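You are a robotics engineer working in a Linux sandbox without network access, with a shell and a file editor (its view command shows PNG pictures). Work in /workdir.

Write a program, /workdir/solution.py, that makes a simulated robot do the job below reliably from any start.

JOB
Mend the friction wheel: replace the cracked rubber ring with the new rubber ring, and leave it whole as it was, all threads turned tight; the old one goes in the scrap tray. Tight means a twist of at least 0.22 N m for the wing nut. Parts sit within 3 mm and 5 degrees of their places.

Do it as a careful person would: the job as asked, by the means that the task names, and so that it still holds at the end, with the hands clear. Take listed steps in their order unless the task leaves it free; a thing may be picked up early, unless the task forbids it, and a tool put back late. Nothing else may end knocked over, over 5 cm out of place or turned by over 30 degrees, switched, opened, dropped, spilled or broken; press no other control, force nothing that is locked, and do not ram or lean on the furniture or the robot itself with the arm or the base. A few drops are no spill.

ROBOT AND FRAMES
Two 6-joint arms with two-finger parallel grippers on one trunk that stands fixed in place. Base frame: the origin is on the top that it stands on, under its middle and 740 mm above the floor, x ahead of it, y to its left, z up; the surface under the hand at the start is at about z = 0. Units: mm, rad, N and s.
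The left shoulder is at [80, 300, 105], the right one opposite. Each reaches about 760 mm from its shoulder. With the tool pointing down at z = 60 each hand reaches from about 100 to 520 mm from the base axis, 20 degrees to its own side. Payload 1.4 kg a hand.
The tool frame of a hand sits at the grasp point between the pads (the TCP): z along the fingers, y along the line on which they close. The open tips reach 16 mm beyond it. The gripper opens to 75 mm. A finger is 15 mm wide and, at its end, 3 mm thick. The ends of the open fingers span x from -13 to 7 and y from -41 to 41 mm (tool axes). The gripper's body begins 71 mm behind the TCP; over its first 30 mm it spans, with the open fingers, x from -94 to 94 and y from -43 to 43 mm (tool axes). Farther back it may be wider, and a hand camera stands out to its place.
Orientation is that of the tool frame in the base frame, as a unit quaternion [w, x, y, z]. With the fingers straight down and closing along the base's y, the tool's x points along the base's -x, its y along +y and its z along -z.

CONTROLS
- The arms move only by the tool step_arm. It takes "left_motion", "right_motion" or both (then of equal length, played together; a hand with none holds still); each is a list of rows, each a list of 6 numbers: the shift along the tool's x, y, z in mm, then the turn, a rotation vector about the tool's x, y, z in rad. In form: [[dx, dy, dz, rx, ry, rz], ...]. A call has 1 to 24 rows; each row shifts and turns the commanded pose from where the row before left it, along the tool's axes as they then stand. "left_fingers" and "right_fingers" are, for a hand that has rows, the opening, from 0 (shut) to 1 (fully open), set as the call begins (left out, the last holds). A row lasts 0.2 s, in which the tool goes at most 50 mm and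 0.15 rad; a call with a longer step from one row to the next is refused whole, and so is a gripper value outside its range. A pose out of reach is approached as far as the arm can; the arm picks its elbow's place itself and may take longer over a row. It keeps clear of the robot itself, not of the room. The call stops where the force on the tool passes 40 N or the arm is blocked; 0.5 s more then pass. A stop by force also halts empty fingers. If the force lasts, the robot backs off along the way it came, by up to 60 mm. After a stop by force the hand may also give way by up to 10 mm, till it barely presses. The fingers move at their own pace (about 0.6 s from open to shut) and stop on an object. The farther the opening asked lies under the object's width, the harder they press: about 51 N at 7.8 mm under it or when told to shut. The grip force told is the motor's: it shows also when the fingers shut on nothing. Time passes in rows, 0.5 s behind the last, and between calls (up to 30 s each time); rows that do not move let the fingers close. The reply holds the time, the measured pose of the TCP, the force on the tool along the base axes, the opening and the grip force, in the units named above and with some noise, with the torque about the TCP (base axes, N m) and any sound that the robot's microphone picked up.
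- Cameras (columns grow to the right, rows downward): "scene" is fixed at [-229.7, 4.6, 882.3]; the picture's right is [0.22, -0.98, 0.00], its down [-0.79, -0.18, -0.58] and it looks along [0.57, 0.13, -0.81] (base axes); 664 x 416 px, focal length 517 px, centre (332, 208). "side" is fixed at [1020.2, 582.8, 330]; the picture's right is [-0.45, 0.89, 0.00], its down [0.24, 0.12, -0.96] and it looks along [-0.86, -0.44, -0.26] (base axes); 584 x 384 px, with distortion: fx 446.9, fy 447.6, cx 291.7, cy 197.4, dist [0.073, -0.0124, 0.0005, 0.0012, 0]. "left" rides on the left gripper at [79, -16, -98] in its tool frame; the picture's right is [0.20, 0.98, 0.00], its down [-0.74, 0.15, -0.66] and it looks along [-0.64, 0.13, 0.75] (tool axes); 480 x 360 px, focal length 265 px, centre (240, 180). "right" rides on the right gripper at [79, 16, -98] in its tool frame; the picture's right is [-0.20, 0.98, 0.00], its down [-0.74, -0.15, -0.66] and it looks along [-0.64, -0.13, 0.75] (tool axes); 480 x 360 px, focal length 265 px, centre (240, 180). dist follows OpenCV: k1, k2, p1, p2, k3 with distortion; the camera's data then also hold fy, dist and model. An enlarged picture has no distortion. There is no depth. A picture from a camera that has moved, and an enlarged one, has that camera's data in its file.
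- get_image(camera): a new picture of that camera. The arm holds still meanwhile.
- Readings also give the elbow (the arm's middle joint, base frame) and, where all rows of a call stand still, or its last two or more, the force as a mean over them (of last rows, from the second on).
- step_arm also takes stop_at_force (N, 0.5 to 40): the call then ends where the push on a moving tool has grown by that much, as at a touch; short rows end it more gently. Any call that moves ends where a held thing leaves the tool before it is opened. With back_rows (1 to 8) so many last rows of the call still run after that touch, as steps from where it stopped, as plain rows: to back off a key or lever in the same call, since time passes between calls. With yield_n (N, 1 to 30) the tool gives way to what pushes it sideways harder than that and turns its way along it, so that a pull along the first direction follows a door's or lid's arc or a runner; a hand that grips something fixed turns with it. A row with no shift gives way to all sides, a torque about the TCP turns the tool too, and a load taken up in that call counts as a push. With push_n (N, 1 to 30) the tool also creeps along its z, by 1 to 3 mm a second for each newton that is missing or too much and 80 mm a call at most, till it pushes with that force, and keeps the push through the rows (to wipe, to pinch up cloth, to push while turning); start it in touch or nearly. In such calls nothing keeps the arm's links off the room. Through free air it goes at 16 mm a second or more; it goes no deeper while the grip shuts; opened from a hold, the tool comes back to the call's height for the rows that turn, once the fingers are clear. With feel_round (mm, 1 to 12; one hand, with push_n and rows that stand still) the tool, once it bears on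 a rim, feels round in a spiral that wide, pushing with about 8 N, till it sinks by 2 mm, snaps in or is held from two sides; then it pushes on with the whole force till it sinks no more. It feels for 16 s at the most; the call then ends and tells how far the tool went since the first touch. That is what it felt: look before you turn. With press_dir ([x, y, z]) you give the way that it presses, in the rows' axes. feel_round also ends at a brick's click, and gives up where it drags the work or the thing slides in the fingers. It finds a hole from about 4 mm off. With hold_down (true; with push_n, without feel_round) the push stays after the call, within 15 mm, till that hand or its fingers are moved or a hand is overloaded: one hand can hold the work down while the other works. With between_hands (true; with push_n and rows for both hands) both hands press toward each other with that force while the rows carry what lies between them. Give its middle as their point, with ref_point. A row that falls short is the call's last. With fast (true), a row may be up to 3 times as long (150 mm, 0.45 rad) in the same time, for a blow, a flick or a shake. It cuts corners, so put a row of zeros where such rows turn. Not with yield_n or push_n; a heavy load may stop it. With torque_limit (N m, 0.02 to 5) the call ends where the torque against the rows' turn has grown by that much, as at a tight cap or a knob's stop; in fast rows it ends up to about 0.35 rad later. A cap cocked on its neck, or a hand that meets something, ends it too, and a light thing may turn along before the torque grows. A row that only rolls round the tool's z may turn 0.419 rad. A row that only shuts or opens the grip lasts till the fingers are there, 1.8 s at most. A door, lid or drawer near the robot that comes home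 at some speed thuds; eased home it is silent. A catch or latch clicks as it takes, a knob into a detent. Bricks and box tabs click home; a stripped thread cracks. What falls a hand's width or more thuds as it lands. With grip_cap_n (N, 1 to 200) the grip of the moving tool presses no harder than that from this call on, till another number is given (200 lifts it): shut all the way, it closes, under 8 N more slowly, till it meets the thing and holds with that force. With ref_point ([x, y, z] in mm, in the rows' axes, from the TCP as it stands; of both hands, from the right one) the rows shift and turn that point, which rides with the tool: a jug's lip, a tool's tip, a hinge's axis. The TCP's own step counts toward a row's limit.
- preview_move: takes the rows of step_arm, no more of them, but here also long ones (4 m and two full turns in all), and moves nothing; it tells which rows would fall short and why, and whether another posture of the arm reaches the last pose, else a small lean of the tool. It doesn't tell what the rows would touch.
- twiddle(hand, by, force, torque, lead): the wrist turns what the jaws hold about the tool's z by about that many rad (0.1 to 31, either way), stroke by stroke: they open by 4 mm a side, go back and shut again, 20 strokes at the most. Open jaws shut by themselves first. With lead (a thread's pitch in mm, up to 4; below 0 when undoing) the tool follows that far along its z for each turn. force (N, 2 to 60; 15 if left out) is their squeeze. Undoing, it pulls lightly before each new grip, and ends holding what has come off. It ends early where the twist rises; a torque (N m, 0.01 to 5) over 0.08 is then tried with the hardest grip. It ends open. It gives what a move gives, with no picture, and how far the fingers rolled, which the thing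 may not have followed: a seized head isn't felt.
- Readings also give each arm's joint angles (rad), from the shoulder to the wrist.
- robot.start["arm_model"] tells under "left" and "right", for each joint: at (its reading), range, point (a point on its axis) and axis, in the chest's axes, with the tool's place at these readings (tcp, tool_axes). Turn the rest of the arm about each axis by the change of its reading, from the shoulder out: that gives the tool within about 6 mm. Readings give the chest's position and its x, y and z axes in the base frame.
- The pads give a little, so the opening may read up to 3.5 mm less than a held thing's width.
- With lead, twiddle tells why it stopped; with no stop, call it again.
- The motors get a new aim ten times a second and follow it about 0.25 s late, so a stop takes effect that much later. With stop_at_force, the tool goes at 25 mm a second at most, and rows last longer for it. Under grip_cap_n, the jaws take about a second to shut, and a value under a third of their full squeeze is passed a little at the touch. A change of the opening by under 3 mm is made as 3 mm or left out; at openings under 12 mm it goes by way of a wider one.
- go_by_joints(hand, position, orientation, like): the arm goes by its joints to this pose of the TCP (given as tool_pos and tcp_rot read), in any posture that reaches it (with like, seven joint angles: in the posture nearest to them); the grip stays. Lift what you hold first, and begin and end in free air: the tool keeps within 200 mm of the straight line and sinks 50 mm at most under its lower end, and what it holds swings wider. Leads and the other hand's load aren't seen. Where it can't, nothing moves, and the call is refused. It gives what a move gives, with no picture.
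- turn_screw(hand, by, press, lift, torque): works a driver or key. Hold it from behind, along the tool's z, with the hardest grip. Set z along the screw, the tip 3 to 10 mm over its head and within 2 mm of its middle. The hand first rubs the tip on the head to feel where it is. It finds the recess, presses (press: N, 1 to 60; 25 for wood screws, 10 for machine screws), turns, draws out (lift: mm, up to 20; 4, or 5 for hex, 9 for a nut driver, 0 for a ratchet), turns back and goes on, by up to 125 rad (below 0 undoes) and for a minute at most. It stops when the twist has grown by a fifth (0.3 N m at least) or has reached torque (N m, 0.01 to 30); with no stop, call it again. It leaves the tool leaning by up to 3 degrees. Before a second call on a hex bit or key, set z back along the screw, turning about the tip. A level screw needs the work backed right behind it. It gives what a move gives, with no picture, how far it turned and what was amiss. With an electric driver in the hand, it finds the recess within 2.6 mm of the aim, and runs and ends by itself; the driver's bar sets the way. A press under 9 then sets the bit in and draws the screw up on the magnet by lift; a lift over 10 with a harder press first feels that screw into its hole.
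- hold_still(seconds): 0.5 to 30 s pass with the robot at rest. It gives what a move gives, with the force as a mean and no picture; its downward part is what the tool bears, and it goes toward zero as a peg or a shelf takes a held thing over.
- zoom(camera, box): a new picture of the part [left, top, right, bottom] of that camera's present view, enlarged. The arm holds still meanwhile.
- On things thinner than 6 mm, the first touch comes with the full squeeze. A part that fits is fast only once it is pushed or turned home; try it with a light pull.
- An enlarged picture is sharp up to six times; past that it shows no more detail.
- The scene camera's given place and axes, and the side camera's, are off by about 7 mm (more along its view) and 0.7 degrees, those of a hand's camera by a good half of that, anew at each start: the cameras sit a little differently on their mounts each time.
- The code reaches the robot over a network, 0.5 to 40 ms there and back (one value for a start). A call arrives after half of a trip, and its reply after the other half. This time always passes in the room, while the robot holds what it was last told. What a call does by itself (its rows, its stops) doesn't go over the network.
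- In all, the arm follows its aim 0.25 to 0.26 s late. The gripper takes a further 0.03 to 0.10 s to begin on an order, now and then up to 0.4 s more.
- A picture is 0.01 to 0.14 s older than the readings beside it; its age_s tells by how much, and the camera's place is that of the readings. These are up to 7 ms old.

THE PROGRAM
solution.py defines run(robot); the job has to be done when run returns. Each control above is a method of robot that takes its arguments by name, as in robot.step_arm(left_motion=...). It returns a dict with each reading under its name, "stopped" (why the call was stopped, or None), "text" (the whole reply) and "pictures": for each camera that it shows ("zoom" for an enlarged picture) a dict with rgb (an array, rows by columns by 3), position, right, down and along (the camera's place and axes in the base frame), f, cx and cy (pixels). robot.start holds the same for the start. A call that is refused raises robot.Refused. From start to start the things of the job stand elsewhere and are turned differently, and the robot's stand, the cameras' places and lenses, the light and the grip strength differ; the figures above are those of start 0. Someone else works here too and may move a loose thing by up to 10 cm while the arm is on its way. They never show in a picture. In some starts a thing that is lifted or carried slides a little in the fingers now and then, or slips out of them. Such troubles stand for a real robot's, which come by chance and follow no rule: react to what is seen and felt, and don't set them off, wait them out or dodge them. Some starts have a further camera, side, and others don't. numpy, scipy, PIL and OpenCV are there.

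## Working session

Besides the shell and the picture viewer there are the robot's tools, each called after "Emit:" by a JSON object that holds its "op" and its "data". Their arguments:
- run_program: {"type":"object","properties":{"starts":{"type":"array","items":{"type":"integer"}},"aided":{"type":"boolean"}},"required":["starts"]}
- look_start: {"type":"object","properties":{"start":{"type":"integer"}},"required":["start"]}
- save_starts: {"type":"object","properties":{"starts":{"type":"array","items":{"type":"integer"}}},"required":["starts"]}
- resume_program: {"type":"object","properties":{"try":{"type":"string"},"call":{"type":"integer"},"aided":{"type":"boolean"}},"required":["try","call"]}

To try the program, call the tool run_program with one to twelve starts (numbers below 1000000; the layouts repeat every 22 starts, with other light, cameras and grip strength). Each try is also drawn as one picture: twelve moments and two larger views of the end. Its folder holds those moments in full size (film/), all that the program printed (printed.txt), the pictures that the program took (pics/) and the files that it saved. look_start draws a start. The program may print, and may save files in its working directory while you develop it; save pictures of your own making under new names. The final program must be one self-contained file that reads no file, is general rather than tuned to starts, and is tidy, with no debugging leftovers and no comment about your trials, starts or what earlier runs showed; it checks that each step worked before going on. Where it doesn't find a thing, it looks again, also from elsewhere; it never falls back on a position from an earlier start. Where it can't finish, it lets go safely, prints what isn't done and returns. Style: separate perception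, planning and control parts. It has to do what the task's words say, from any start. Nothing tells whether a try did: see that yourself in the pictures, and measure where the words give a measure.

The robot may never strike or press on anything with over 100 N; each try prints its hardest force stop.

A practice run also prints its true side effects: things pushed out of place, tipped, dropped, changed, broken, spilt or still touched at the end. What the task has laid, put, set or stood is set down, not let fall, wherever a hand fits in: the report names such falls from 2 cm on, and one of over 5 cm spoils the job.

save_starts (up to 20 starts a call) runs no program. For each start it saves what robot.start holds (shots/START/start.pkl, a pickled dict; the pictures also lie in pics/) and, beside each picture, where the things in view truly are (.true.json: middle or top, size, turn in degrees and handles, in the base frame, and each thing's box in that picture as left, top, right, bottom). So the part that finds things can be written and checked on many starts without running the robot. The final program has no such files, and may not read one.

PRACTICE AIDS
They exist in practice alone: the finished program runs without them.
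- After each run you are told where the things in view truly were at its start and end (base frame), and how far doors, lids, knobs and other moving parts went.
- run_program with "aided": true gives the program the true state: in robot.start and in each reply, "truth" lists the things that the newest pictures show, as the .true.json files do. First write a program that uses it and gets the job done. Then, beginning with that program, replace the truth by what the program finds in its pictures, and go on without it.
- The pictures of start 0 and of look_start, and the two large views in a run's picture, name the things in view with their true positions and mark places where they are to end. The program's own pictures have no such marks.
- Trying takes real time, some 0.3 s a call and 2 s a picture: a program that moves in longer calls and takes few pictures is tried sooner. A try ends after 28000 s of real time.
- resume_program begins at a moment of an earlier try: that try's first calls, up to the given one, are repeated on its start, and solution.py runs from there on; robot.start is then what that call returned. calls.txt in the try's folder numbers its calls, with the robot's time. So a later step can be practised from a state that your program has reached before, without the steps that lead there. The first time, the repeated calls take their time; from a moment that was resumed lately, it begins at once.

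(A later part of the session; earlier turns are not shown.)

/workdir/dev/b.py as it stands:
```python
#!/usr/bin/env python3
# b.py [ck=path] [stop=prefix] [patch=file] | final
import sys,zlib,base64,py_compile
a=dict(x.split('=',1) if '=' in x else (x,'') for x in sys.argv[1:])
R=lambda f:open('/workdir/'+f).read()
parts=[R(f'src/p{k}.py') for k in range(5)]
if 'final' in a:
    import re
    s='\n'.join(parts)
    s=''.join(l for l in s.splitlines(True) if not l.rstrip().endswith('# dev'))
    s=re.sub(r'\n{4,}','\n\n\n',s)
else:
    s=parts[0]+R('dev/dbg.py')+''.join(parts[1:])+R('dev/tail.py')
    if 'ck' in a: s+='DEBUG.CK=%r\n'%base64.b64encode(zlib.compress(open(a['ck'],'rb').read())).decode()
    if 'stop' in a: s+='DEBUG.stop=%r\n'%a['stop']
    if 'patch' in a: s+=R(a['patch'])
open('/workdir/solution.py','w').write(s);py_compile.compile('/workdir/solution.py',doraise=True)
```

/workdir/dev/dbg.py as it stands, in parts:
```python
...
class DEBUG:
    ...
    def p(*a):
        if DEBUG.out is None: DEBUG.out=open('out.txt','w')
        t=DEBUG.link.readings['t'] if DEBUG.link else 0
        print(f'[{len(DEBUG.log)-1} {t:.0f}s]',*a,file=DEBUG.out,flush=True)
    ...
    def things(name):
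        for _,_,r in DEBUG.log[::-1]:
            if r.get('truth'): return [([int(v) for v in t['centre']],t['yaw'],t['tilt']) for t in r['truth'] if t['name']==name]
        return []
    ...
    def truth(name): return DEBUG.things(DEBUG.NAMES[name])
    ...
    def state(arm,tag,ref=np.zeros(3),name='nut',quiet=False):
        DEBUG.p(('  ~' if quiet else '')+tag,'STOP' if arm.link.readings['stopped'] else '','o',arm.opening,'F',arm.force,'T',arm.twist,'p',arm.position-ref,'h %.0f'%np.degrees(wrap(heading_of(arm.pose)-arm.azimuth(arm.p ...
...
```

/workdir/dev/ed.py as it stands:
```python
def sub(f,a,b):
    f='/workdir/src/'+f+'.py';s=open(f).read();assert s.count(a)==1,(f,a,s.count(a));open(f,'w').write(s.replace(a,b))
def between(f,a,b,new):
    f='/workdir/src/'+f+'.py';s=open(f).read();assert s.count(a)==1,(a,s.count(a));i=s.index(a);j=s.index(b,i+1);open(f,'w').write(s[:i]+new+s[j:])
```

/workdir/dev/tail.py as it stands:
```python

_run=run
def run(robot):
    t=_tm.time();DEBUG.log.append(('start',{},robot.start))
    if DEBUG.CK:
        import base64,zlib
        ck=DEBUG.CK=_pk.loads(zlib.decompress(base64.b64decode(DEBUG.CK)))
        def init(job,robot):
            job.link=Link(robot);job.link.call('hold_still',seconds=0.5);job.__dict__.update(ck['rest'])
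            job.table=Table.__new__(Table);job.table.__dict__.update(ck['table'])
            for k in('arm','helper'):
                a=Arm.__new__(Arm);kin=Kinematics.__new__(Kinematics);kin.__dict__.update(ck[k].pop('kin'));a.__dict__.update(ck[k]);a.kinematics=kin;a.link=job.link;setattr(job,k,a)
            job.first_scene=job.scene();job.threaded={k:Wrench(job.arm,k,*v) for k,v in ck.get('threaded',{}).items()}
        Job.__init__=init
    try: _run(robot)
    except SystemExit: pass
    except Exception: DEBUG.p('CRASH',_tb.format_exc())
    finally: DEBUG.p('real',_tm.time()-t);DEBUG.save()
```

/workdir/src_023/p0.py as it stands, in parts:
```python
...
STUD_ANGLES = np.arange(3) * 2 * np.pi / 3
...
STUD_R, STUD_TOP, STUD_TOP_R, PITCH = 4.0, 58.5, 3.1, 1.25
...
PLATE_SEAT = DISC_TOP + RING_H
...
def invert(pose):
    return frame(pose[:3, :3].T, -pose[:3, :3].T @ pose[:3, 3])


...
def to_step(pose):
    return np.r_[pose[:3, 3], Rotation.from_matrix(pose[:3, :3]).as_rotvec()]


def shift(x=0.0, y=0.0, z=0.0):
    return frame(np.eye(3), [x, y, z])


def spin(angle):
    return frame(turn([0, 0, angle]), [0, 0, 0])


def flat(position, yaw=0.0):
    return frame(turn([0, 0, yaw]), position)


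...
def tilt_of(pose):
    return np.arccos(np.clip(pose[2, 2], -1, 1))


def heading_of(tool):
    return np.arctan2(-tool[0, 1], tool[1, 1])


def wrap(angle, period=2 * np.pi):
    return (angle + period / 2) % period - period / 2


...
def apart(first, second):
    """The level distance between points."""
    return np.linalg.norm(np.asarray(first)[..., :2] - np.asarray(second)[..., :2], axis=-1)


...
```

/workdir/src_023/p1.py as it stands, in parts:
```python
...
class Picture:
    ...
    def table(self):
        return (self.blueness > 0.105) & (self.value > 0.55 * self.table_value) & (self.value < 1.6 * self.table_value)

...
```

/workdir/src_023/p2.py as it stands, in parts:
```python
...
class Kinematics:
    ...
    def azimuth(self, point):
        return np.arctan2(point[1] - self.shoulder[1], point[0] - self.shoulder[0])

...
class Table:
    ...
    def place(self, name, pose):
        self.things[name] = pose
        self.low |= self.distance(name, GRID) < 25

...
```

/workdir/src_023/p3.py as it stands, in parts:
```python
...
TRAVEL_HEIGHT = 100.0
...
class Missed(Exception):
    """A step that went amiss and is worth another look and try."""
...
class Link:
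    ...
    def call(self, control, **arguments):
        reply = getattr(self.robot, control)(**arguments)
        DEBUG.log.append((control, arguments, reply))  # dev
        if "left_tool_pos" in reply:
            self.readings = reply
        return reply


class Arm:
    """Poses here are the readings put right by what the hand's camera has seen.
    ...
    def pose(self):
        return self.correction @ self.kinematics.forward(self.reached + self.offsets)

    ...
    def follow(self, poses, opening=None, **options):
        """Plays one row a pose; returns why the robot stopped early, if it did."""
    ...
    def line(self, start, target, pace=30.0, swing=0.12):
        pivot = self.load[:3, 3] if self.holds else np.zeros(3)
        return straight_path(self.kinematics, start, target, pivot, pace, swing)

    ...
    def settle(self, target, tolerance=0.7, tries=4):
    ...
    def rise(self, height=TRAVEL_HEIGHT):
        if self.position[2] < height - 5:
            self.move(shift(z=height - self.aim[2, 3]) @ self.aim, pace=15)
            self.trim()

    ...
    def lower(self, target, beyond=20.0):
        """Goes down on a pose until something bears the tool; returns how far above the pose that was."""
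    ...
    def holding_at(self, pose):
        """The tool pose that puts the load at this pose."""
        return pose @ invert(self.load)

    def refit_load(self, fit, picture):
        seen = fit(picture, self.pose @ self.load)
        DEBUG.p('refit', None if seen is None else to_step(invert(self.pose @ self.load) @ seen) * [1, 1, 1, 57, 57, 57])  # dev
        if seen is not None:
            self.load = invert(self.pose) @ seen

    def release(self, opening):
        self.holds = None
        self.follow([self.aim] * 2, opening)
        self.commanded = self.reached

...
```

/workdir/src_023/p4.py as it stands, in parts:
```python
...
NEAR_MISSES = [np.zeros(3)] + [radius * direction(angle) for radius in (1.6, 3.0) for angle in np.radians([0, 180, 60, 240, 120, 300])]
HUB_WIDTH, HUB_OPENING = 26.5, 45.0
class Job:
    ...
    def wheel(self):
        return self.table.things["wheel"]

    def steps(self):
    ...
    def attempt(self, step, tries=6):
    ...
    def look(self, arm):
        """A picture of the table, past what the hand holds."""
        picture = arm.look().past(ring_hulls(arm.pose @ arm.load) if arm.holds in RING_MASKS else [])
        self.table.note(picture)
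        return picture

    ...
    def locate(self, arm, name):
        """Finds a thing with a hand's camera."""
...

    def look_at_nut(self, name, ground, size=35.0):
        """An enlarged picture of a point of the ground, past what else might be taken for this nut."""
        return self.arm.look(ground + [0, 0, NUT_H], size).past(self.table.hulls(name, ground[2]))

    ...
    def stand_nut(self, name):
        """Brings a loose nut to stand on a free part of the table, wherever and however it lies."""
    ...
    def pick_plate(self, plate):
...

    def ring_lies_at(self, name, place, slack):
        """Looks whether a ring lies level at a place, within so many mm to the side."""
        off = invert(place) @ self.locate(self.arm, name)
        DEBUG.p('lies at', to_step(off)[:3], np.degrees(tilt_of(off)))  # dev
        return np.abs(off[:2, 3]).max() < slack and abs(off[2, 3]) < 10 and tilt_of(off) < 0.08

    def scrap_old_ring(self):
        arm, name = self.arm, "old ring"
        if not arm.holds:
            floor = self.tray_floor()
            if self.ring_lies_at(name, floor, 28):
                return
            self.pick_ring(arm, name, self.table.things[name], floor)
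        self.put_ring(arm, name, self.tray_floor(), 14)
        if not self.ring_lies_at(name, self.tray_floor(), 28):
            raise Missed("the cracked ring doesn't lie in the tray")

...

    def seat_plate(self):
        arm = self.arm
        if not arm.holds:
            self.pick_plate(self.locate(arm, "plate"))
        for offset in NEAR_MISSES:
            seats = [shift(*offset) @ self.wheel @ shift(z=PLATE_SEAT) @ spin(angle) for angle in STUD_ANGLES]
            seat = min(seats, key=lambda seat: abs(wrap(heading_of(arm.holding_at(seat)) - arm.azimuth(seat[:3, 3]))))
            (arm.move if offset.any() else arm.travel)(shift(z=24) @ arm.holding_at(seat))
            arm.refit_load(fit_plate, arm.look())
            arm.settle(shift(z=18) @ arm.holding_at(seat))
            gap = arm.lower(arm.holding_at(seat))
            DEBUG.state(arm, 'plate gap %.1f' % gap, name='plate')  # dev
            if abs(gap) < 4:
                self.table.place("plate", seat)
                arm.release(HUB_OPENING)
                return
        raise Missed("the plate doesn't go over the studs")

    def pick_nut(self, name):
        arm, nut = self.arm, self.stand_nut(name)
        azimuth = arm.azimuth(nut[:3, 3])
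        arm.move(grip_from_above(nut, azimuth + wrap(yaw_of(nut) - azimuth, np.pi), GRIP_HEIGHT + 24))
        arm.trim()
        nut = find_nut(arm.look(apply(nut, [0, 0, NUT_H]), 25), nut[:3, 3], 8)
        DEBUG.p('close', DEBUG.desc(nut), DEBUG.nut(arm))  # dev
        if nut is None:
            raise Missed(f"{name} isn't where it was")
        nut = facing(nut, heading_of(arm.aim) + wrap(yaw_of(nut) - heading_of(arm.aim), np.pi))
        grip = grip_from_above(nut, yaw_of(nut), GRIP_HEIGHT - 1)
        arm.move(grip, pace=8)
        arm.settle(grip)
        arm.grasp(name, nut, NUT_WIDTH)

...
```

```bash
cd /workdir; cat > dev/xl.py <<'EOF'
# drops what is carried, by opening the fingers, at a random point of its way
DROPS={'plate':4,'old ring':2,'new ring':2}
_travel=Arm.travel;_count={};_phase=['']
_step=DEBUG.step
def _st(job,steps):
    _phase[0]=steps[0][0];_step(job,steps)
DEBUG.step=staticmethod(_st)
def _want(name):
    ph=_phase[0]
    if ph.startswith('find'): return 0
    return 0 if name.startswith('nut') else 2
def _tr(arm,target,opening=None,roughly=False):
    name=arm.holds;key=(name,_phase[0])
    if name and _count.get(key,0)<_want(name) and apart(target[:3,3],arm.position)>40:
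        n=_count[key]=_count.get(key,0)+1
        rng=np.random.default_rng(int(abs(arm.offsets.sum())*1e6)+len(DEBUG.log))
        arm.rise();above=shift(z=max(0,TRAVEL_HEIGHT-target[2,3]))@target
        poses=arm.line(arm.aim,above,8);f=rng.uniform(0,1)
        arm.follow(arm.line(arm.aim,poses[int(f*len(poses))]))
        arm.holds=None;arm.follow([arm.aim]*4,arm.opening+14);arm.holds=name
        arm.link.call('get_image',camera='scene')
        DEBUG.p('DROP',name,'%.2f'%f,(arm.pose@arm.load)[:3,3],DEBUG.things('wing nut') if name.startswith('nut') else DEBUG.truth(name))
        arm.follow([arm.aim]*3,0)
    return _travel(arm,target,opening,roughly)
Arm.travel=_tr
EOF
python - <<'EOF'
exec(open('/workdir/dev/ed.py').read())
between('p4','    def seat_plate(self):','    def pick_nut(self','''    def put_plate(self):
        """Lowers the plate in the hand over the studs."""
        arm = self.arm
        for offset in NEAR_MISSES:
            seats = [shift(*offset) @ self.wheel @ shift(z=PLATE_SEAT) @ spin(angle) for angle in STUD_ANGLES]
            seat = min(seats, key=lambda seat: abs(wrap(heading_of(arm.holding_at(seat)) - arm.azimuth(seat[:3, 3]))))
            (arm.move if offset.any() else arm.travel)(shift(z=24) @ arm.holding_at(seat))
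            arm.refit_load(fit_plate, arm.look())
            arm.settle(shift(z=18) @ arm.holding_at(seat))
            gap = arm.lower(arm.holding_at(seat))
            DEBUG.state(arm, 'plate gap %.1f' % gap, name='plate')  # dev
            if abs(gap) < 4:
                self.table.place("plate", seat)
                arm.release(HUB_OPENING)
                return
        raise Missed("the plate doesn't go over the studs")

    def seat_plate(self):
        if not self.arm.holds:
            self.pick_plate(self.locate(self.arm, "plate"))
        self.put_plate()
        if not self.lies_at("plate", self.wheel @ shift(z=PLATE_SEAT), 6):
            raise Missed("the plate doesn't sit true")

''')
between('p4','    def ring_lies_at(self','    def scrap_old_ring(self','')
sub('p4','''    def look_at_nut(self, name, ground''','''    def lies_at(self, name, place, slack):
        """Looks whether a large thing lies level at a place, within so many mm to the side."""
        off = invert(place) @ self.locate(self.arm, name)
        DEBUG.p('lies at', to_step(off)[:3], np.degrees(tilt_of(off)))  # dev
        return np.abs(off[:2, 3]).max() < slack and abs(off[2, 3]) < 10 and tilt_of(off) < 0.08

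    def look_at_nut(self, name, ground''')
f='/workdir/src/p4.py';s=open(f).read().replace('ring_lies_at','lies_at');open(f,'w').write(s)
EOF
python dev/b.py stop="screw nut 1" patch=dev/xl.py; grep -h "lies at" runs/024_start*/out.txt | awk 'NR%3==0' | cut -c1-80
```

```text
[287 524s] lies at [-0.5 -0.1 -0.1] 0.15419797351937475
[294 541s] lies at [-1.6  1.   0.6] 0.1209796901219833
[325 576s] lies at [0.  0.2 0.6] 0.32340199589027013
[297 536s] lies at [-2.  -0.6  0.3] 0.1668621300663194
[323 570s] lies at [ 0.4 -0.3  0.2] 0.16347238592989505
[272 508s] lies at [0.3 0.9 1. ] 0.3136003473862371
[285 560s] lies at [1.6 1.2 0.9] 0.2922940632080981
[327 600s] lies at [-0.4  1.9  0.8] 0.36913179539346935
[283 536s] lies at [-0.7  0.3  1. ] 0.3870640958372681
[290 533s] lies at [-0.7  2.5  1.1] 0.49464077880731866
[316 579s] lies at [-0.6  0.8  0.9] 0.34883937626449074
[296 528s] lies at [-0.7  1.   1.1] 0.43463050599885217
```

Emit:
{"op": "run_program", "data": {"starts": [0,1,2,3,4,5,7,8,11,13,20,21], "aided": true}}

```text
start 0: the program ran to its end; ended at 729 s after 475 calls; force stops 0; side effects: none; picture: runs/025_start0/film.png
truly, at the start (base frame, mm): new rubber ring middle [258.0, -267.0, 8.0], turned 77.0 degrees; clamp plate middle [332.0, 92.0, 56.0], turned -135.0 degrees; wing nut middle [301.0, 60.0, 59.0], turned -135.0 degrees; wing nut middle [376.0, 80.0, 59.0], turned -135.0 degrees; wing nut middle [321.0, 135.0, 59.0], turned -135.0 degrees; cracked rubber ring middle [332.0, 92.0, 38.0], turned -135.0 degrees; scrap top [446.0, 331.0, 4.0], turned -147.0 degrees; scrap tray middle [446.0, 331.0, 15.0], turned -147.0 degrees; leaflet middle [606.0, -34.0, 133.0], turned -135.0 degrees
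truly, at the end (base frame, mm): new rubber ring middle [334.0, 91.0, 38.0], turned -170.0 degrees; clamp plate middle [332.0, 92.0, 56.0], turned -135.0 degrees; wing nut middle [268.0, 403.0, 10.0], turned 4.0 degrees; wing nut middle [328.0, 444.0, 10.0], turned 6.0 degrees; wing nut middle [235.0, 4.0, 10.0], turned -83.0 degrees; cracked rubber ring middle [446.0, 335.0, 12.0], turned -97.0 degrees; scrap top [446.0, 332.0, 4.0], turned -147.0 degrees; leaflet middle [606.0, -34.0, 133.0], turned -135.0 degrees; scrap tray middle [446.0, 332.0, 15.0], turned -147.0 degrees

start 1: the program ran to its end; ended at 646 s after 416 calls; force stops 0; side effects: none; picture: runs/025_start1/film.png
truly, at the start (base frame, mm): new rubber ring middle [145.0, 78.0, 8.0], turned -43.0 degrees; clamp plate middle [332.0, 233.0, 56.0], turned -135.0 degrees; wing nut middle [301.0, 202.0, 59.0], turned -135.0 degrees; wing nut middle [376.0, 222.0, 59.0], turned -135.0 degrees; wing nut middle [321.0, 277.0, 59.0], turned -135.0 degrees; cracked rubber ring middle [332.0, 233.0, 38.0], turned -135.0 degrees; scrap top [473.0, 499.0, 4.0], turned -155.0 degrees; leaflet middle [591.0, 147.0, 133.0], turned -149.0 degrees; scrap tray middle [473.0, 499.0, 15.0], turned -155.0 degrees
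truly, at the end (base frame, mm): new rubber ring middle [334.0, 233.0, 38.0], turned 15.0 degrees; clamp plate middle [332.0, 234.0, 56.0], turned -134.0 degrees; wing nut middle [239.0, -16.0, 10.0], turned 99.0 degrees; wing nut middle [287.0, 519.0, 10.0], turned -157.0 degrees; wing nut middle [276.0, 47.0, 10.0], turned 110.0 degrees; cracked rubber ring middle [469.0, 497.0, 12.0], turned -59.0 degrees; scrap top [473.0, 499.0, 4.0], turned -155.0 degrees; leaflet middle [591.0, 147.0, 133.0], turned -149.0 degrees; scrap tray middle [473.0, 499.0, 15.0], turned -155.0 degrees

start 2: the program ran to its end; ended at 650 s after 372 calls; force stops 0; side effects: fw old was dropped, not set down; picture: runs/025_start2/film.png
truly, at the start (base frame, mm): new rubber ring middle [147.0, -128.0, 8.0], turned -113.0 degrees; clamp plate middle [297.0, 127.0, 56.0], turned -135.0 degrees; wing nut middle [265.0, 95.0, 59.0], turned -135.0 degrees; wing nut middle [340.0, 116.0, 59.0], turned -135.0 degrees; wing nut middle [285.0, 171.0, 59.0], turned -135.0 degrees; cracked rubber ring middle [297.0, 127.0, 38.0], turned -135.0 degrees; scrap top [492.0, 270.0, 4.0], turned -167.0 degrees; scrap tray middle [492.0, 270.0, 15.0], turned -167.0 degrees; leaflet middle [551.0, -69.0, 133.0], turned -135.0 degrees
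truly, at the end (base frame, mm): new rubber ring middle [297.0, 128.0, 38.0], turned -82.0 degrees; clamp plate middle [297.0, 127.0, 56.0], turned -136.0 degrees; wing nut middle [203.0, 35.0, 10.0], turned -82.0 degrees; wing nut middle [268.0, 0.0, 10.0], turned -76.0 degrees; wing nut middle [163.0, 119.0, 10.0], turned -80.0 degrees; cracked rubber ring middle [490.0, 272.0, 12.0], turned 150.0 degrees; scrap top [494.0, 270.0, 4.0], turned -167.0 degrees; scrap tray middle [494.0, 270.0, 15.0], turned -167.0 degrees; leaflet middle [551.0, -69.0, 133.0], turned -135.0 degrees

start 3: the program ran to its end; ended at 746 s after 458 calls; force stops 0; side effects: none; picture: runs/025_start3/film.png
truly, at the start (base frame, mm): new rubber ring middle [203.0, -145.0, 8.0], turned 104.0 degrees; clamp plate middle [368.0, 198.0, 56.0], turned -135.0 degrees; wing nut middle [336.0, 166.0, 59.0], turned -135.0 degrees; wing nut middle [411.0, 186.0, 59.0], turned -135.0 degrees; wing nut middle [356.0, 241.0, 59.0], turned -135.0 degrees; cracked rubber ring middle [368.0, 198.0, 38.0], turned -135.0 degrees; scrap top [589.0, 397.0, 4.0], turned -145.0 degrees; scrap tray middle [589.0, 397.0, 15.0], turned -145.0 degrees; leaflet middle [617.0, 36.0, 133.0], turned -133.0 degrees
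truly, at the end (base frame, mm): new rubber ring middle [368.0, 199.0, 38.0], turned -150.0 degrees; clamp plate middle [368.0, 198.0, 56.0], turned -134.0 degrees; wing nut middle [268.0, 118.0, 10.0], turned -71.0 degrees; wing nut middle [344.0, 61.0, 10.0], turned 118.0 degrees; wing nut middle [463.0, 356.0, 10.0], turned 152.0 degrees; cracked rubber ring middle [587.0, 398.0, 12.0], turned -116.0 degrees; scrap top [589.0, 397.0, 4.0], turned -145.0 degrees; leaflet middle [617.0, 36.0, 133.0], turned -133.0 degrees; scrap tray middle [589.0, 397.0, 15.0], turned -145.0 degrees

start 4: the program ran to its end; ended at 732 s after 450 calls; force stops 0; side effects: none; picture: runs/025_start4/film.png
truly, at the start (base frame, mm): new rubber ring middle [200.0, 57.0, 8.0], turned -154.0 degrees; clamp plate middle [438.0, 198.0, 56.0], turned -135.0 degrees; wing nut middle [407.0, 166.0, 59.0], turned -135.0 degrees; wing nut middle [482.0, 186.0, 59.0], turned -135.0 degrees; wing nut middle [427.0, 241.0, 59.0], turned -135.0 degrees; cracked rubber ring middle [438.0, 198.0, 38.0], turned -135.0 degrees; scrap top [661.0, 441.0, 4.0], turned -151.0 degrees; scrap tray middle [661.0, 441.0, 15.0], turned -151.0 degrees; leaflet middle [612.0, -21.0, 133.0], turned -144.0 degrees
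truly, at the end (base frame, mm): new rubber ring middle [438.0, 199.0, 38.0], turned -87.0 degrees; clamp plate middle [438.0, 198.0, 56.0], turned -134.0 degrees; wing nut middle [336.0, 115.0, 10.0], turned 123.0 degrees; wing nut middle [285.0, 160.0, 10.0], turned 122.0 degrees; wing nut middle [433.0, 367.0, 10.0], turned -115.0 degrees; cracked rubber ring middle [657.0, 445.0, 12.0], turned -111.0 degrees; scrap top [661.0, 441.0, 4.0], turned -151.0 degrees; leaflet middle [612.0, -21.0, 133.0], turned -144.0 degrees; scrap tray middle [661.0, 441.0, 15.0], turned -151.0 degrees

start 5: the program ran to its end; ended at 636 s after 387 calls; force stops 0; side effects: none; picture: runs/025_start5/film.png
truly, at the start (base frame, mm): new rubber ring middle [198.0, 40.0, 8.0], turned -148.0 degrees; clamp plate middle [403.0, 233.0, 56.0], turned -135.0 degrees; wing nut middle [371.0, 202.0, 59.0], turned -135.0 degrees; wing nut middle [447.0, 222.0, 59.0], turned -135.0 degrees; wing nut middle [391.0, 277.0, 59.0], turned -135.0 degrees; cracked rubber ring middle [403.0, 233.0, 38.0], turned -135.0 degrees; scrap tray middle [561.0, 480.0, 15.0], turned -151.0 degrees; leaflet middle [694.0, 121.0, 133.0], turned -126.0 degrees
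truly, at the end (base frame, mm): new rubber ring middle [403.0, 234.0, 38.0], turned -126.0 degrees; clamp plate middle [403.0, 233.0, 56.0], turned -135.0 degrees; wing nut middle [353.0, 177.0, 10.0], turned 141.0 degrees; wing nut middle [370.0, 100.0, 10.0], turned 126.0 degrees; wing nut middle [274.0, 265.0, 10.0], turned 150.0 degrees; cracked rubber ring middle [559.0, 479.0, 12.0], turned -48.0 degrees; scrap top [561.0, 480.0, 4.0], turned -151.0 degrees; leaflet middle [694.0, 121.0, 133.0], turned -126.0 degrees; scrap tray middle [561.0, 480.0, 15.0], turned -151.0 degrees

start 7: the program ran to its end; ended at 679 s after 424 calls; force stops 0; side effects: none; picture: runs/025_start7/film.png
truly, at the start (base frame, mm): new rubber ring middle [205.0, -6.0, 8.0], turned -135.0 degrees; clamp plate middle [403.0, 163.0, 56.0], turned -135.0 degrees; wing nut middle [371.0, 131.0, 59.0], turned -135.0 degrees; wing nut middle [447.0, 151.0, 59.0], turned -135.0 degrees; wing nut middle [391.0, 206.0, 59.0], turned -135.0 degrees; cracked rubber ring middle [403.0, 163.0, 38.0], turned -135.0 degrees; scrap top [531.0, 432.0, 4.0], turned -110.0 degrees; scrap tray middle [531.0, 432.0, 15.0], turned -110.0 degrees; leaflet middle [625.0, -74.0, 133.0], turned -133.0 degrees
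truly, at the end (base frame, mm): new rubber ring middle [405.0, 162.0, 38.0], turned -147.0 degrees; clamp plate middle [403.0, 163.0, 56.0], turned -135.0 degrees; wing nut middle [351.0, 82.0, 7.0], turned -79.0 degrees; wing nut middle [283.0, 130.0, 10.0], turned -179.0 degrees; wing nut middle [294.0, 367.0, 10.0], turned 148.0 degrees; cracked rubber ring middle [524.0, 430.0, 12.0], turned -47.0 degrees; scrap top [531.0, 432.0, 4.0], turned -110.0 degrees; scrap tray middle [531.0, 432.0, 15.0], turned -110.0 degrees; leaflet middle [625.0, -74.0, 133.0], turned -133.0 degrees

start 8: the program ran to its end; ended at 647 s after 396 calls; force stops 0; side effects: none; picture: runs/025_start8/film.png
truly, at the start (base frame, mm): new rubber ring middle [261.0, 30.0, 8.0], turned -8.0 degrees; clamp plate middle [438.0, 198.0, 56.0], turned -135.0 degrees; wing nut middle [407.0, 166.0, 59.0], turned -135.0 degrees; wing nut middle [482.0, 186.0, 59.0], turned -135.0 degrees; wing nut middle [427.0, 241.0, 59.0], turned -135.0 degrees; cracked rubber ring middle [438.0, 198.0, 38.0], turned -135.0 degrees; scrap top [653.0, 319.0, 4.0], turned -118.0 degrees; scrap tray middle [653.0, 319.0, 15.0], turned -118.0 degrees; leaflet middle [606.0, -94.0, 133.0], turned -135.0 degrees
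truly, at the end (base frame, mm): new rubber ring middle [438.0, 199.0, 38.0], turned 44.0 degrees; clamp plate middle [438.0, 198.0, 56.0], turned -135.0 degrees; wing nut middle [323.0, 140.0, 10.0], turned 150.0 degrees; wing nut middle [390.0, 370.0, 10.0], turned 171.0 degrees; wing nut middle [425.0, 331.0, 10.0], turned 164.0 degrees; cracked rubber ring middle [650.0, 315.0, 12.0], turned 125.0 degrees; scrap top [653.0, 319.0, 4.0], turned -118.0 degrees; scrap tray middle [653.0, 319.0, 15.0], turned -118.0 degrees; leaflet middle [606.0, -94.0, 133.0], turned -135.0 degrees

start 11: the program ran to its end; ended at 643 s after 405 calls; force stops 0; side effects: none; picture: runs/025_start11/film.png
truly, at the start (base frame, mm): new rubber ring middle [301.0, 294.0, 8.0], turned 139.0 degrees; clamp plate middle [332.0, 163.0, 56.0], turned -135.0 degrees; wing nut middle [301.0, 131.0, 59.0], turned -135.0 degrees; wing nut middle [376.0, 151.0, 59.0], turned -135.0 degrees; wing nut middle [321.0, 206.0, 59.0], turned -135.0 degrees; cracked rubber ring middle [332.0, 163.0, 38.0], turned -135.0 degrees; scrap top [572.0, 349.0, 4.0], turned -148.0 degrees; scrap tray middle [572.0, 349.0, 15.0], turned -148.0 degrees; leaflet middle [577.0, -24.0, 133.0], turned -141.0 degrees
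truly, at the end (base frame, mm): new rubber ring middle [332.0, 164.0, 38.0], turned 143.0 degrees; clamp plate middle [333.0, 163.0, 56.0], turned -135.0 degrees; wing nut middle [281.0, 42.0, 10.0], turned -70.0 degrees; wing nut middle [227.0, -9.0, 10.0], turned -82.0 degrees; wing nut middle [455.0, 266.0, 10.0], turned -9.0 degrees; cracked rubber ring middle [567.0, 353.0, 12.0], turned -51.0 degrees; scrap top [572.0, 349.0, 4.0], turned -148.0 degrees; leaflet middle [577.0, -24.0, 133.0], turned -141.0 degrees; scrap tray middle [572.0, 349.0, 15.0], turned -148.0 degrees

start 13: the program ran to its end; ended at 652 s after 401 calls; force stops 0; side effects: none; picture: runs/025_start13/film.png
truly, at the start (base frame, mm): new rubber ring middle [256.0, 250.0, 8.0], turned 76.0 degrees; clamp plate middle [368.0, 127.0, 56.0], turned -135.0 degrees; wing nut middle [336.0, 95.0, 59.0], turned -135.0 degrees; wing nut middle [411.0, 116.0, 59.0], turned -135.0 degrees; wing nut middle [356.0, 171.0, 59.0], turned -135.0 degrees; cracked rubber ring middle [368.0, 127.0, 38.0], turned -135.0 degrees; scrap top [514.0, 309.0, 4.0], turned -135.0 degrees; scrap tray middle [514.0, 309.0, 15.0], turned -135.0 degrees; leaflet middle [618.0, -14.0, 133.0], turned -116.0 degrees
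truly, at the end (base frame, mm): new rubber ring middle [369.0, 127.0, 38.0], turned 60.0 degrees; clamp plate middle [368.0, 127.0, 56.0], turned -135.0 degrees; wing nut middle [271.0, 387.0, 10.0], turned 0.0 degrees; wing nut middle [394.0, 413.0, 10.0], turned -2.0 degrees; wing nut middle [340.0, 359.0, 10.0], turned -10.0 degrees; cracked rubber ring middle [512.0, 308.0, 12.0], turned -98.0 degrees; scrap top [514.0, 309.0, 4.0], turned -135.0 degrees; scrap tray middle [514.0, 309.0, 15.0], turned -135.0 degrees; leaflet middle [618.0, -14.0, 133.0], turned -116.0 degrees

start 20: the program ran to its end; ended at 710 s after 445 calls; force stops 0; side effects: none; picture: runs/025_start20/film.png
truly, at the start (base frame, mm): new rubber ring middle [252.0, -234.0, 8.0], turned 130.0 degrees; clamp plate middle [368.0, 127.0, 56.0], turned -135.0 degrees; wing nut middle [336.0, 95.0, 59.0], turned -135.0 degrees; wing nut middle [411.0, 116.0, 59.0], turned -135.0 degrees; wing nut middle [356.0, 171.0, 59.0], turned -135.0 degrees; cracked rubber ring middle [368.0, 127.0, 38.0], turned -135.0 degrees; scrap top [518.0, 392.0, 4.0], turned -162.0 degrees; scrap tray middle [518.0, 392.0, 15.0], turned -162.0 degrees; leaflet middle [599.0, -9.0, 133.0], turned -117.0 degrees
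truly, at the end (base frame, mm): new rubber ring middle [369.0, 127.0, 38.0], turned -169.0 degrees; clamp plate middle [368.0, 127.0, 56.0], turned -136.0 degrees; wing nut middle [235.0, 123.0, 10.0], turned -67.0 degrees; wing nut middle [366.0, 360.0, 10.0], turned -11.0 degrees; wing nut middle [395.0, 259.0, 10.0], turned -29.0 degrees; cracked rubber ring middle [518.0, 395.0, 12.0], turned -70.0 degrees; scrap top [518.0, 392.0, 4.0], turned -162.0 degrees; leaflet middle [599.0, -9.0, 133.0], turned -117.0 degrees; scrap tray middle [518.0, 392.0, 15.0], turned -162.0 degrees

start 21: the program ran to its end; ended at 689 s after 439 calls; force stops 0; side effects: none; picture: runs/025_start21/film.png
truly, at the start (base frame, mm): new rubber ring middle [558.0, -378.0, 8.0], turned 67.0 degrees; clamp plate middle [368.0, -127.0, 56.0], turned -45.0 degrees; wing nut middle [400.0, -159.0, 59.0], turned -45.0 degrees; wing nut middle [379.0, -84.0, 59.0], turned -45.0 degrees; wing nut middle [324.0, -139.0, 59.0], turned -45.0 degrees; cracked rubber ring middle [368.0, -127.0, 38.0], turned -45.0 degrees; scrap top [260.0, 81.0, 4.0], turned -35.0 degrees; scrap tray middle [260.0, 81.0, 15.0], turned -35.0 degrees; leaflet middle [625.0, 66.0, 133.0], turned -49.0 degrees
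truly, at the end (base frame, mm): new rubber ring middle [369.0, -128.0, 38.0], turned 101.0 degrees; clamp plate middle [368.0, -127.0, 56.0], turned -45.0 degrees; wing nut middle [50.0, -158.0, 6.0], turned 149.0 degrees; wing nut middle [231.0, -101.0, 10.0], turned 37.0 degrees; wing nut middle [242.0, -174.0, 10.0], turned 26.0 degrees; cracked rubber ring middle [260.0, 76.0, 12.0], turned 40.0 degrees; scrap top [260.0, 81.0, 4.0], turned -35.0 degrees; scrap tray middle [260.0, 81.0, 15.0], turned -35.0 degrees; leaflet middle [625.0, 66.0, 133.0], turned -49.0 degrees
```

```bash
cd /workdir; for d in runs/025_start*; do echo "== $d: $(cat $d/printed.txt | head -3) drops $(grep -c DROP $d/out.txt)"; grep -E "MISSED|FAILED|CRASH" $d/out.txt | grep -v "slipped out"| cut -c1-220; done; grep -E "DROP|locate old|lies|====" runs/025_start2/out.txt | cut -c1-170 | sed -n 8,24p; grep -hE "locate plate|lies at" runs/025_start*/out.txt | grep -B1 "lies at" | grep -A1 "locate plate" | grep lies | cut -c1-80
```

```text
== runs/025_start0:  drops 8
== runs/025_start1:  drops 7
== runs/025_start11:  drops 8
== runs/025_start13:  drops 7
== runs/025_start2:  drops 6
== runs/025_start20:  drops 8
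== runs/025_start21:  drops 8
== runs/025_start3:  drops 7
== runs/025_start4:  drops 8
== runs/025_start5:  drops 7
== runs/025_start7:  drops 7
== runs/025_start8:  drops 7
[185 448s] ===== take off the clamp plate (ck 11)
[203 466s] DROP plate 0.83 [273.6 278.2  80.5] [([273, 277, 10], -105.0, 0)]
[227 491s] ===== lay the cracked ring in the scrap tray (ck 10)
[231 496s] locate old ring 0.02 [296.5 128.4  31.4] yaw -0 tilt 0.9 [([297, 127, 38], -135.0, 0)]
[231 496s] lies at [-221.4  -94.1   29.1] 0.8998047600913756
[242 511s] DROP old ring 0.92 [298.6 338.1 205.9] [([296, 336, 10], -156.0, 2)]
[247 515s] locate old ring 0.19 [295.6 336.2   3. ] yaw -0 tilt 2.4 [([296, 336, 10], -156.0, 2)]
[247 515s] lies at [-176.2  107.1    1.4] 2.660184994597896
[259 532s] DROP old ring 0.93 [489.  274.   90.3] [([490, 272, 12], 150.0, 0)]
[264 538s] locate old ring 0.01 [487.9 271.8   8.7] yaw 0 tilt 1.6 [([490, 272, 12], 150.0, 0)]
[264 538s] lies at [-4.9  1.6  6.1] 1.7455158585657855
[264 538s] ===== seat the new ring (ck 9)
[280 560s] DROP new ring 0.86 [279.6  95.   83.7] [([274, 94, 39], -88.0, 26)]
[313 591s] lies at [1.7 1.3 0.8] 0.17828419092246506
[313 591s] ===== put the clamp plate back (ck 8)
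[327 608s] DROP plate 0.53 [288.2 208.9  77.4] [([285, 227, 43], -128.0, 30)]
[341 624s] DROP plate 0.88 [300.7 136.3  79.6] [([300, 134, 69], -134.0, 0)]
[283 531s] lies at [-225.4 -141.2   34.2] 1.2729975209087574
[475 728s] lies at [-0.2 -0.9  0.1] 0.2785529504407498
[248 469s] lies at [-232.5 -182.5   27.3] 0.26820929146112477
[416 646s] lies at [1.6 1.5 0.4] 0.2866576125176104
[245 474s] lies at [-299.6  -35.4   26.3] 0.17982528378826274
[405 642s] lies at [-0.2 -0.6  1. ] 0.3521348301323764
[230 472s] lies at [-230.7  -29.2   24.9] 0.26501687597755086
[401 652s] lies at [ 0.9 -1.3 -0.5] 0.05490074063726176
[231 496s] lies at [-221.4  -94.1   29.1] 0.8998047600913756
[372 650s] lies at [1.1 0.8 1.2] 0.09414741770728578
[261 512s] lies at [-219.9 -210.2   29.4] 0.07998542998254142
[445 710s] lies at [ 0.9 -0.7  1. ] 0.2017426667314177
[224 454s] lies at [-107.  -202.9   28.2] 1.212285309660802
[439 689s] lies at [-1.2  0.2  1.3] 0.20645023596246043
[270 536s] lies at [-292.5  -40.7   25.1] 0.6339622526296248
[458 746s] lies at [ 0.8 -0.1  1.3] 0.12232202107945367
[249 496s] lies at [-310.6 -106.7   27.5] 0.24224752886506948
[450 732s] lies at [ 1.  -0.5  1.1] 0.27689388204838555
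[219 452s] lies at [-255.6 -141.3   28.4] 0.8414015227805499
[387 636s] lies at [1.3 0.3 1. ] 0.13457934302983313
[246 481s] lies at [-293.1   22.    28.7] 0.17816706839290364
[424 679s] lies at [ 2.6 -3.2 -1.7] 2.786839298377165
[203 429s] lies at [-205.2  130.3   23.2] 0.2619463838039598
[396 647s] lies at [-0.3  1.1  0.9] 0.4498258662784259
```

```bash
cd /workdir; cat > dev/xm.py <<'EOF'
# drops a nut again and again, by opening the fingers, on its way between table and stud
_off=Job.take_off_nut
_done=set()
def _trial(job,name):
    arm=job.arm;stud=job.studs[name]
    rng=np.random.default_rng(int(abs(arm.offsets.sum())*1e6)+len(DEBUG.log))
    job.attempt(lambda:job.pick_nut(name))
    arm.rise()
    target=arm.holding_at(flat(stud+[0,0,STUD_TOP+26],arm.azimuth(stud)+rng.uniform(-1.5,1.9)))
    poses=arm.line(arm.aim,target,5)
    poses=[p for p in poses if apart(p[:3,3],job.wheel[:3,3])<110]
    p=poses[int(rng.uniform(0,1)*len(poses))]
    arm.follow(arm.line(arm.aim,p))
    arm.holds=None;arm.follow([arm.aim]*4,26);arm.holds=name
    arm.look()
    DEBUG.p('DROP',name,'r %.0f'%apart(arm.position,job.wheel[:3,3]))
    def step():
        if arm.holds==name and arm.opening>24 and not _flag: _flag.append(1);arm.follow([arm.aim]*3,0)
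        job.stand_nut(name)
    _flag=[]
    job.attempt(step,4)
    DEBUG.p('RECOVERED')
def _steps(job):
    st=_st0(job)[:5]
    return st+[('drop %d'%k,partial(_trial,job,'nut 1')) for k in range(10)]
_st0=Job.steps;Job.steps=_steps
EOF
python dev/b.py patch=dev/xm.py
```

```text
(no output)
```

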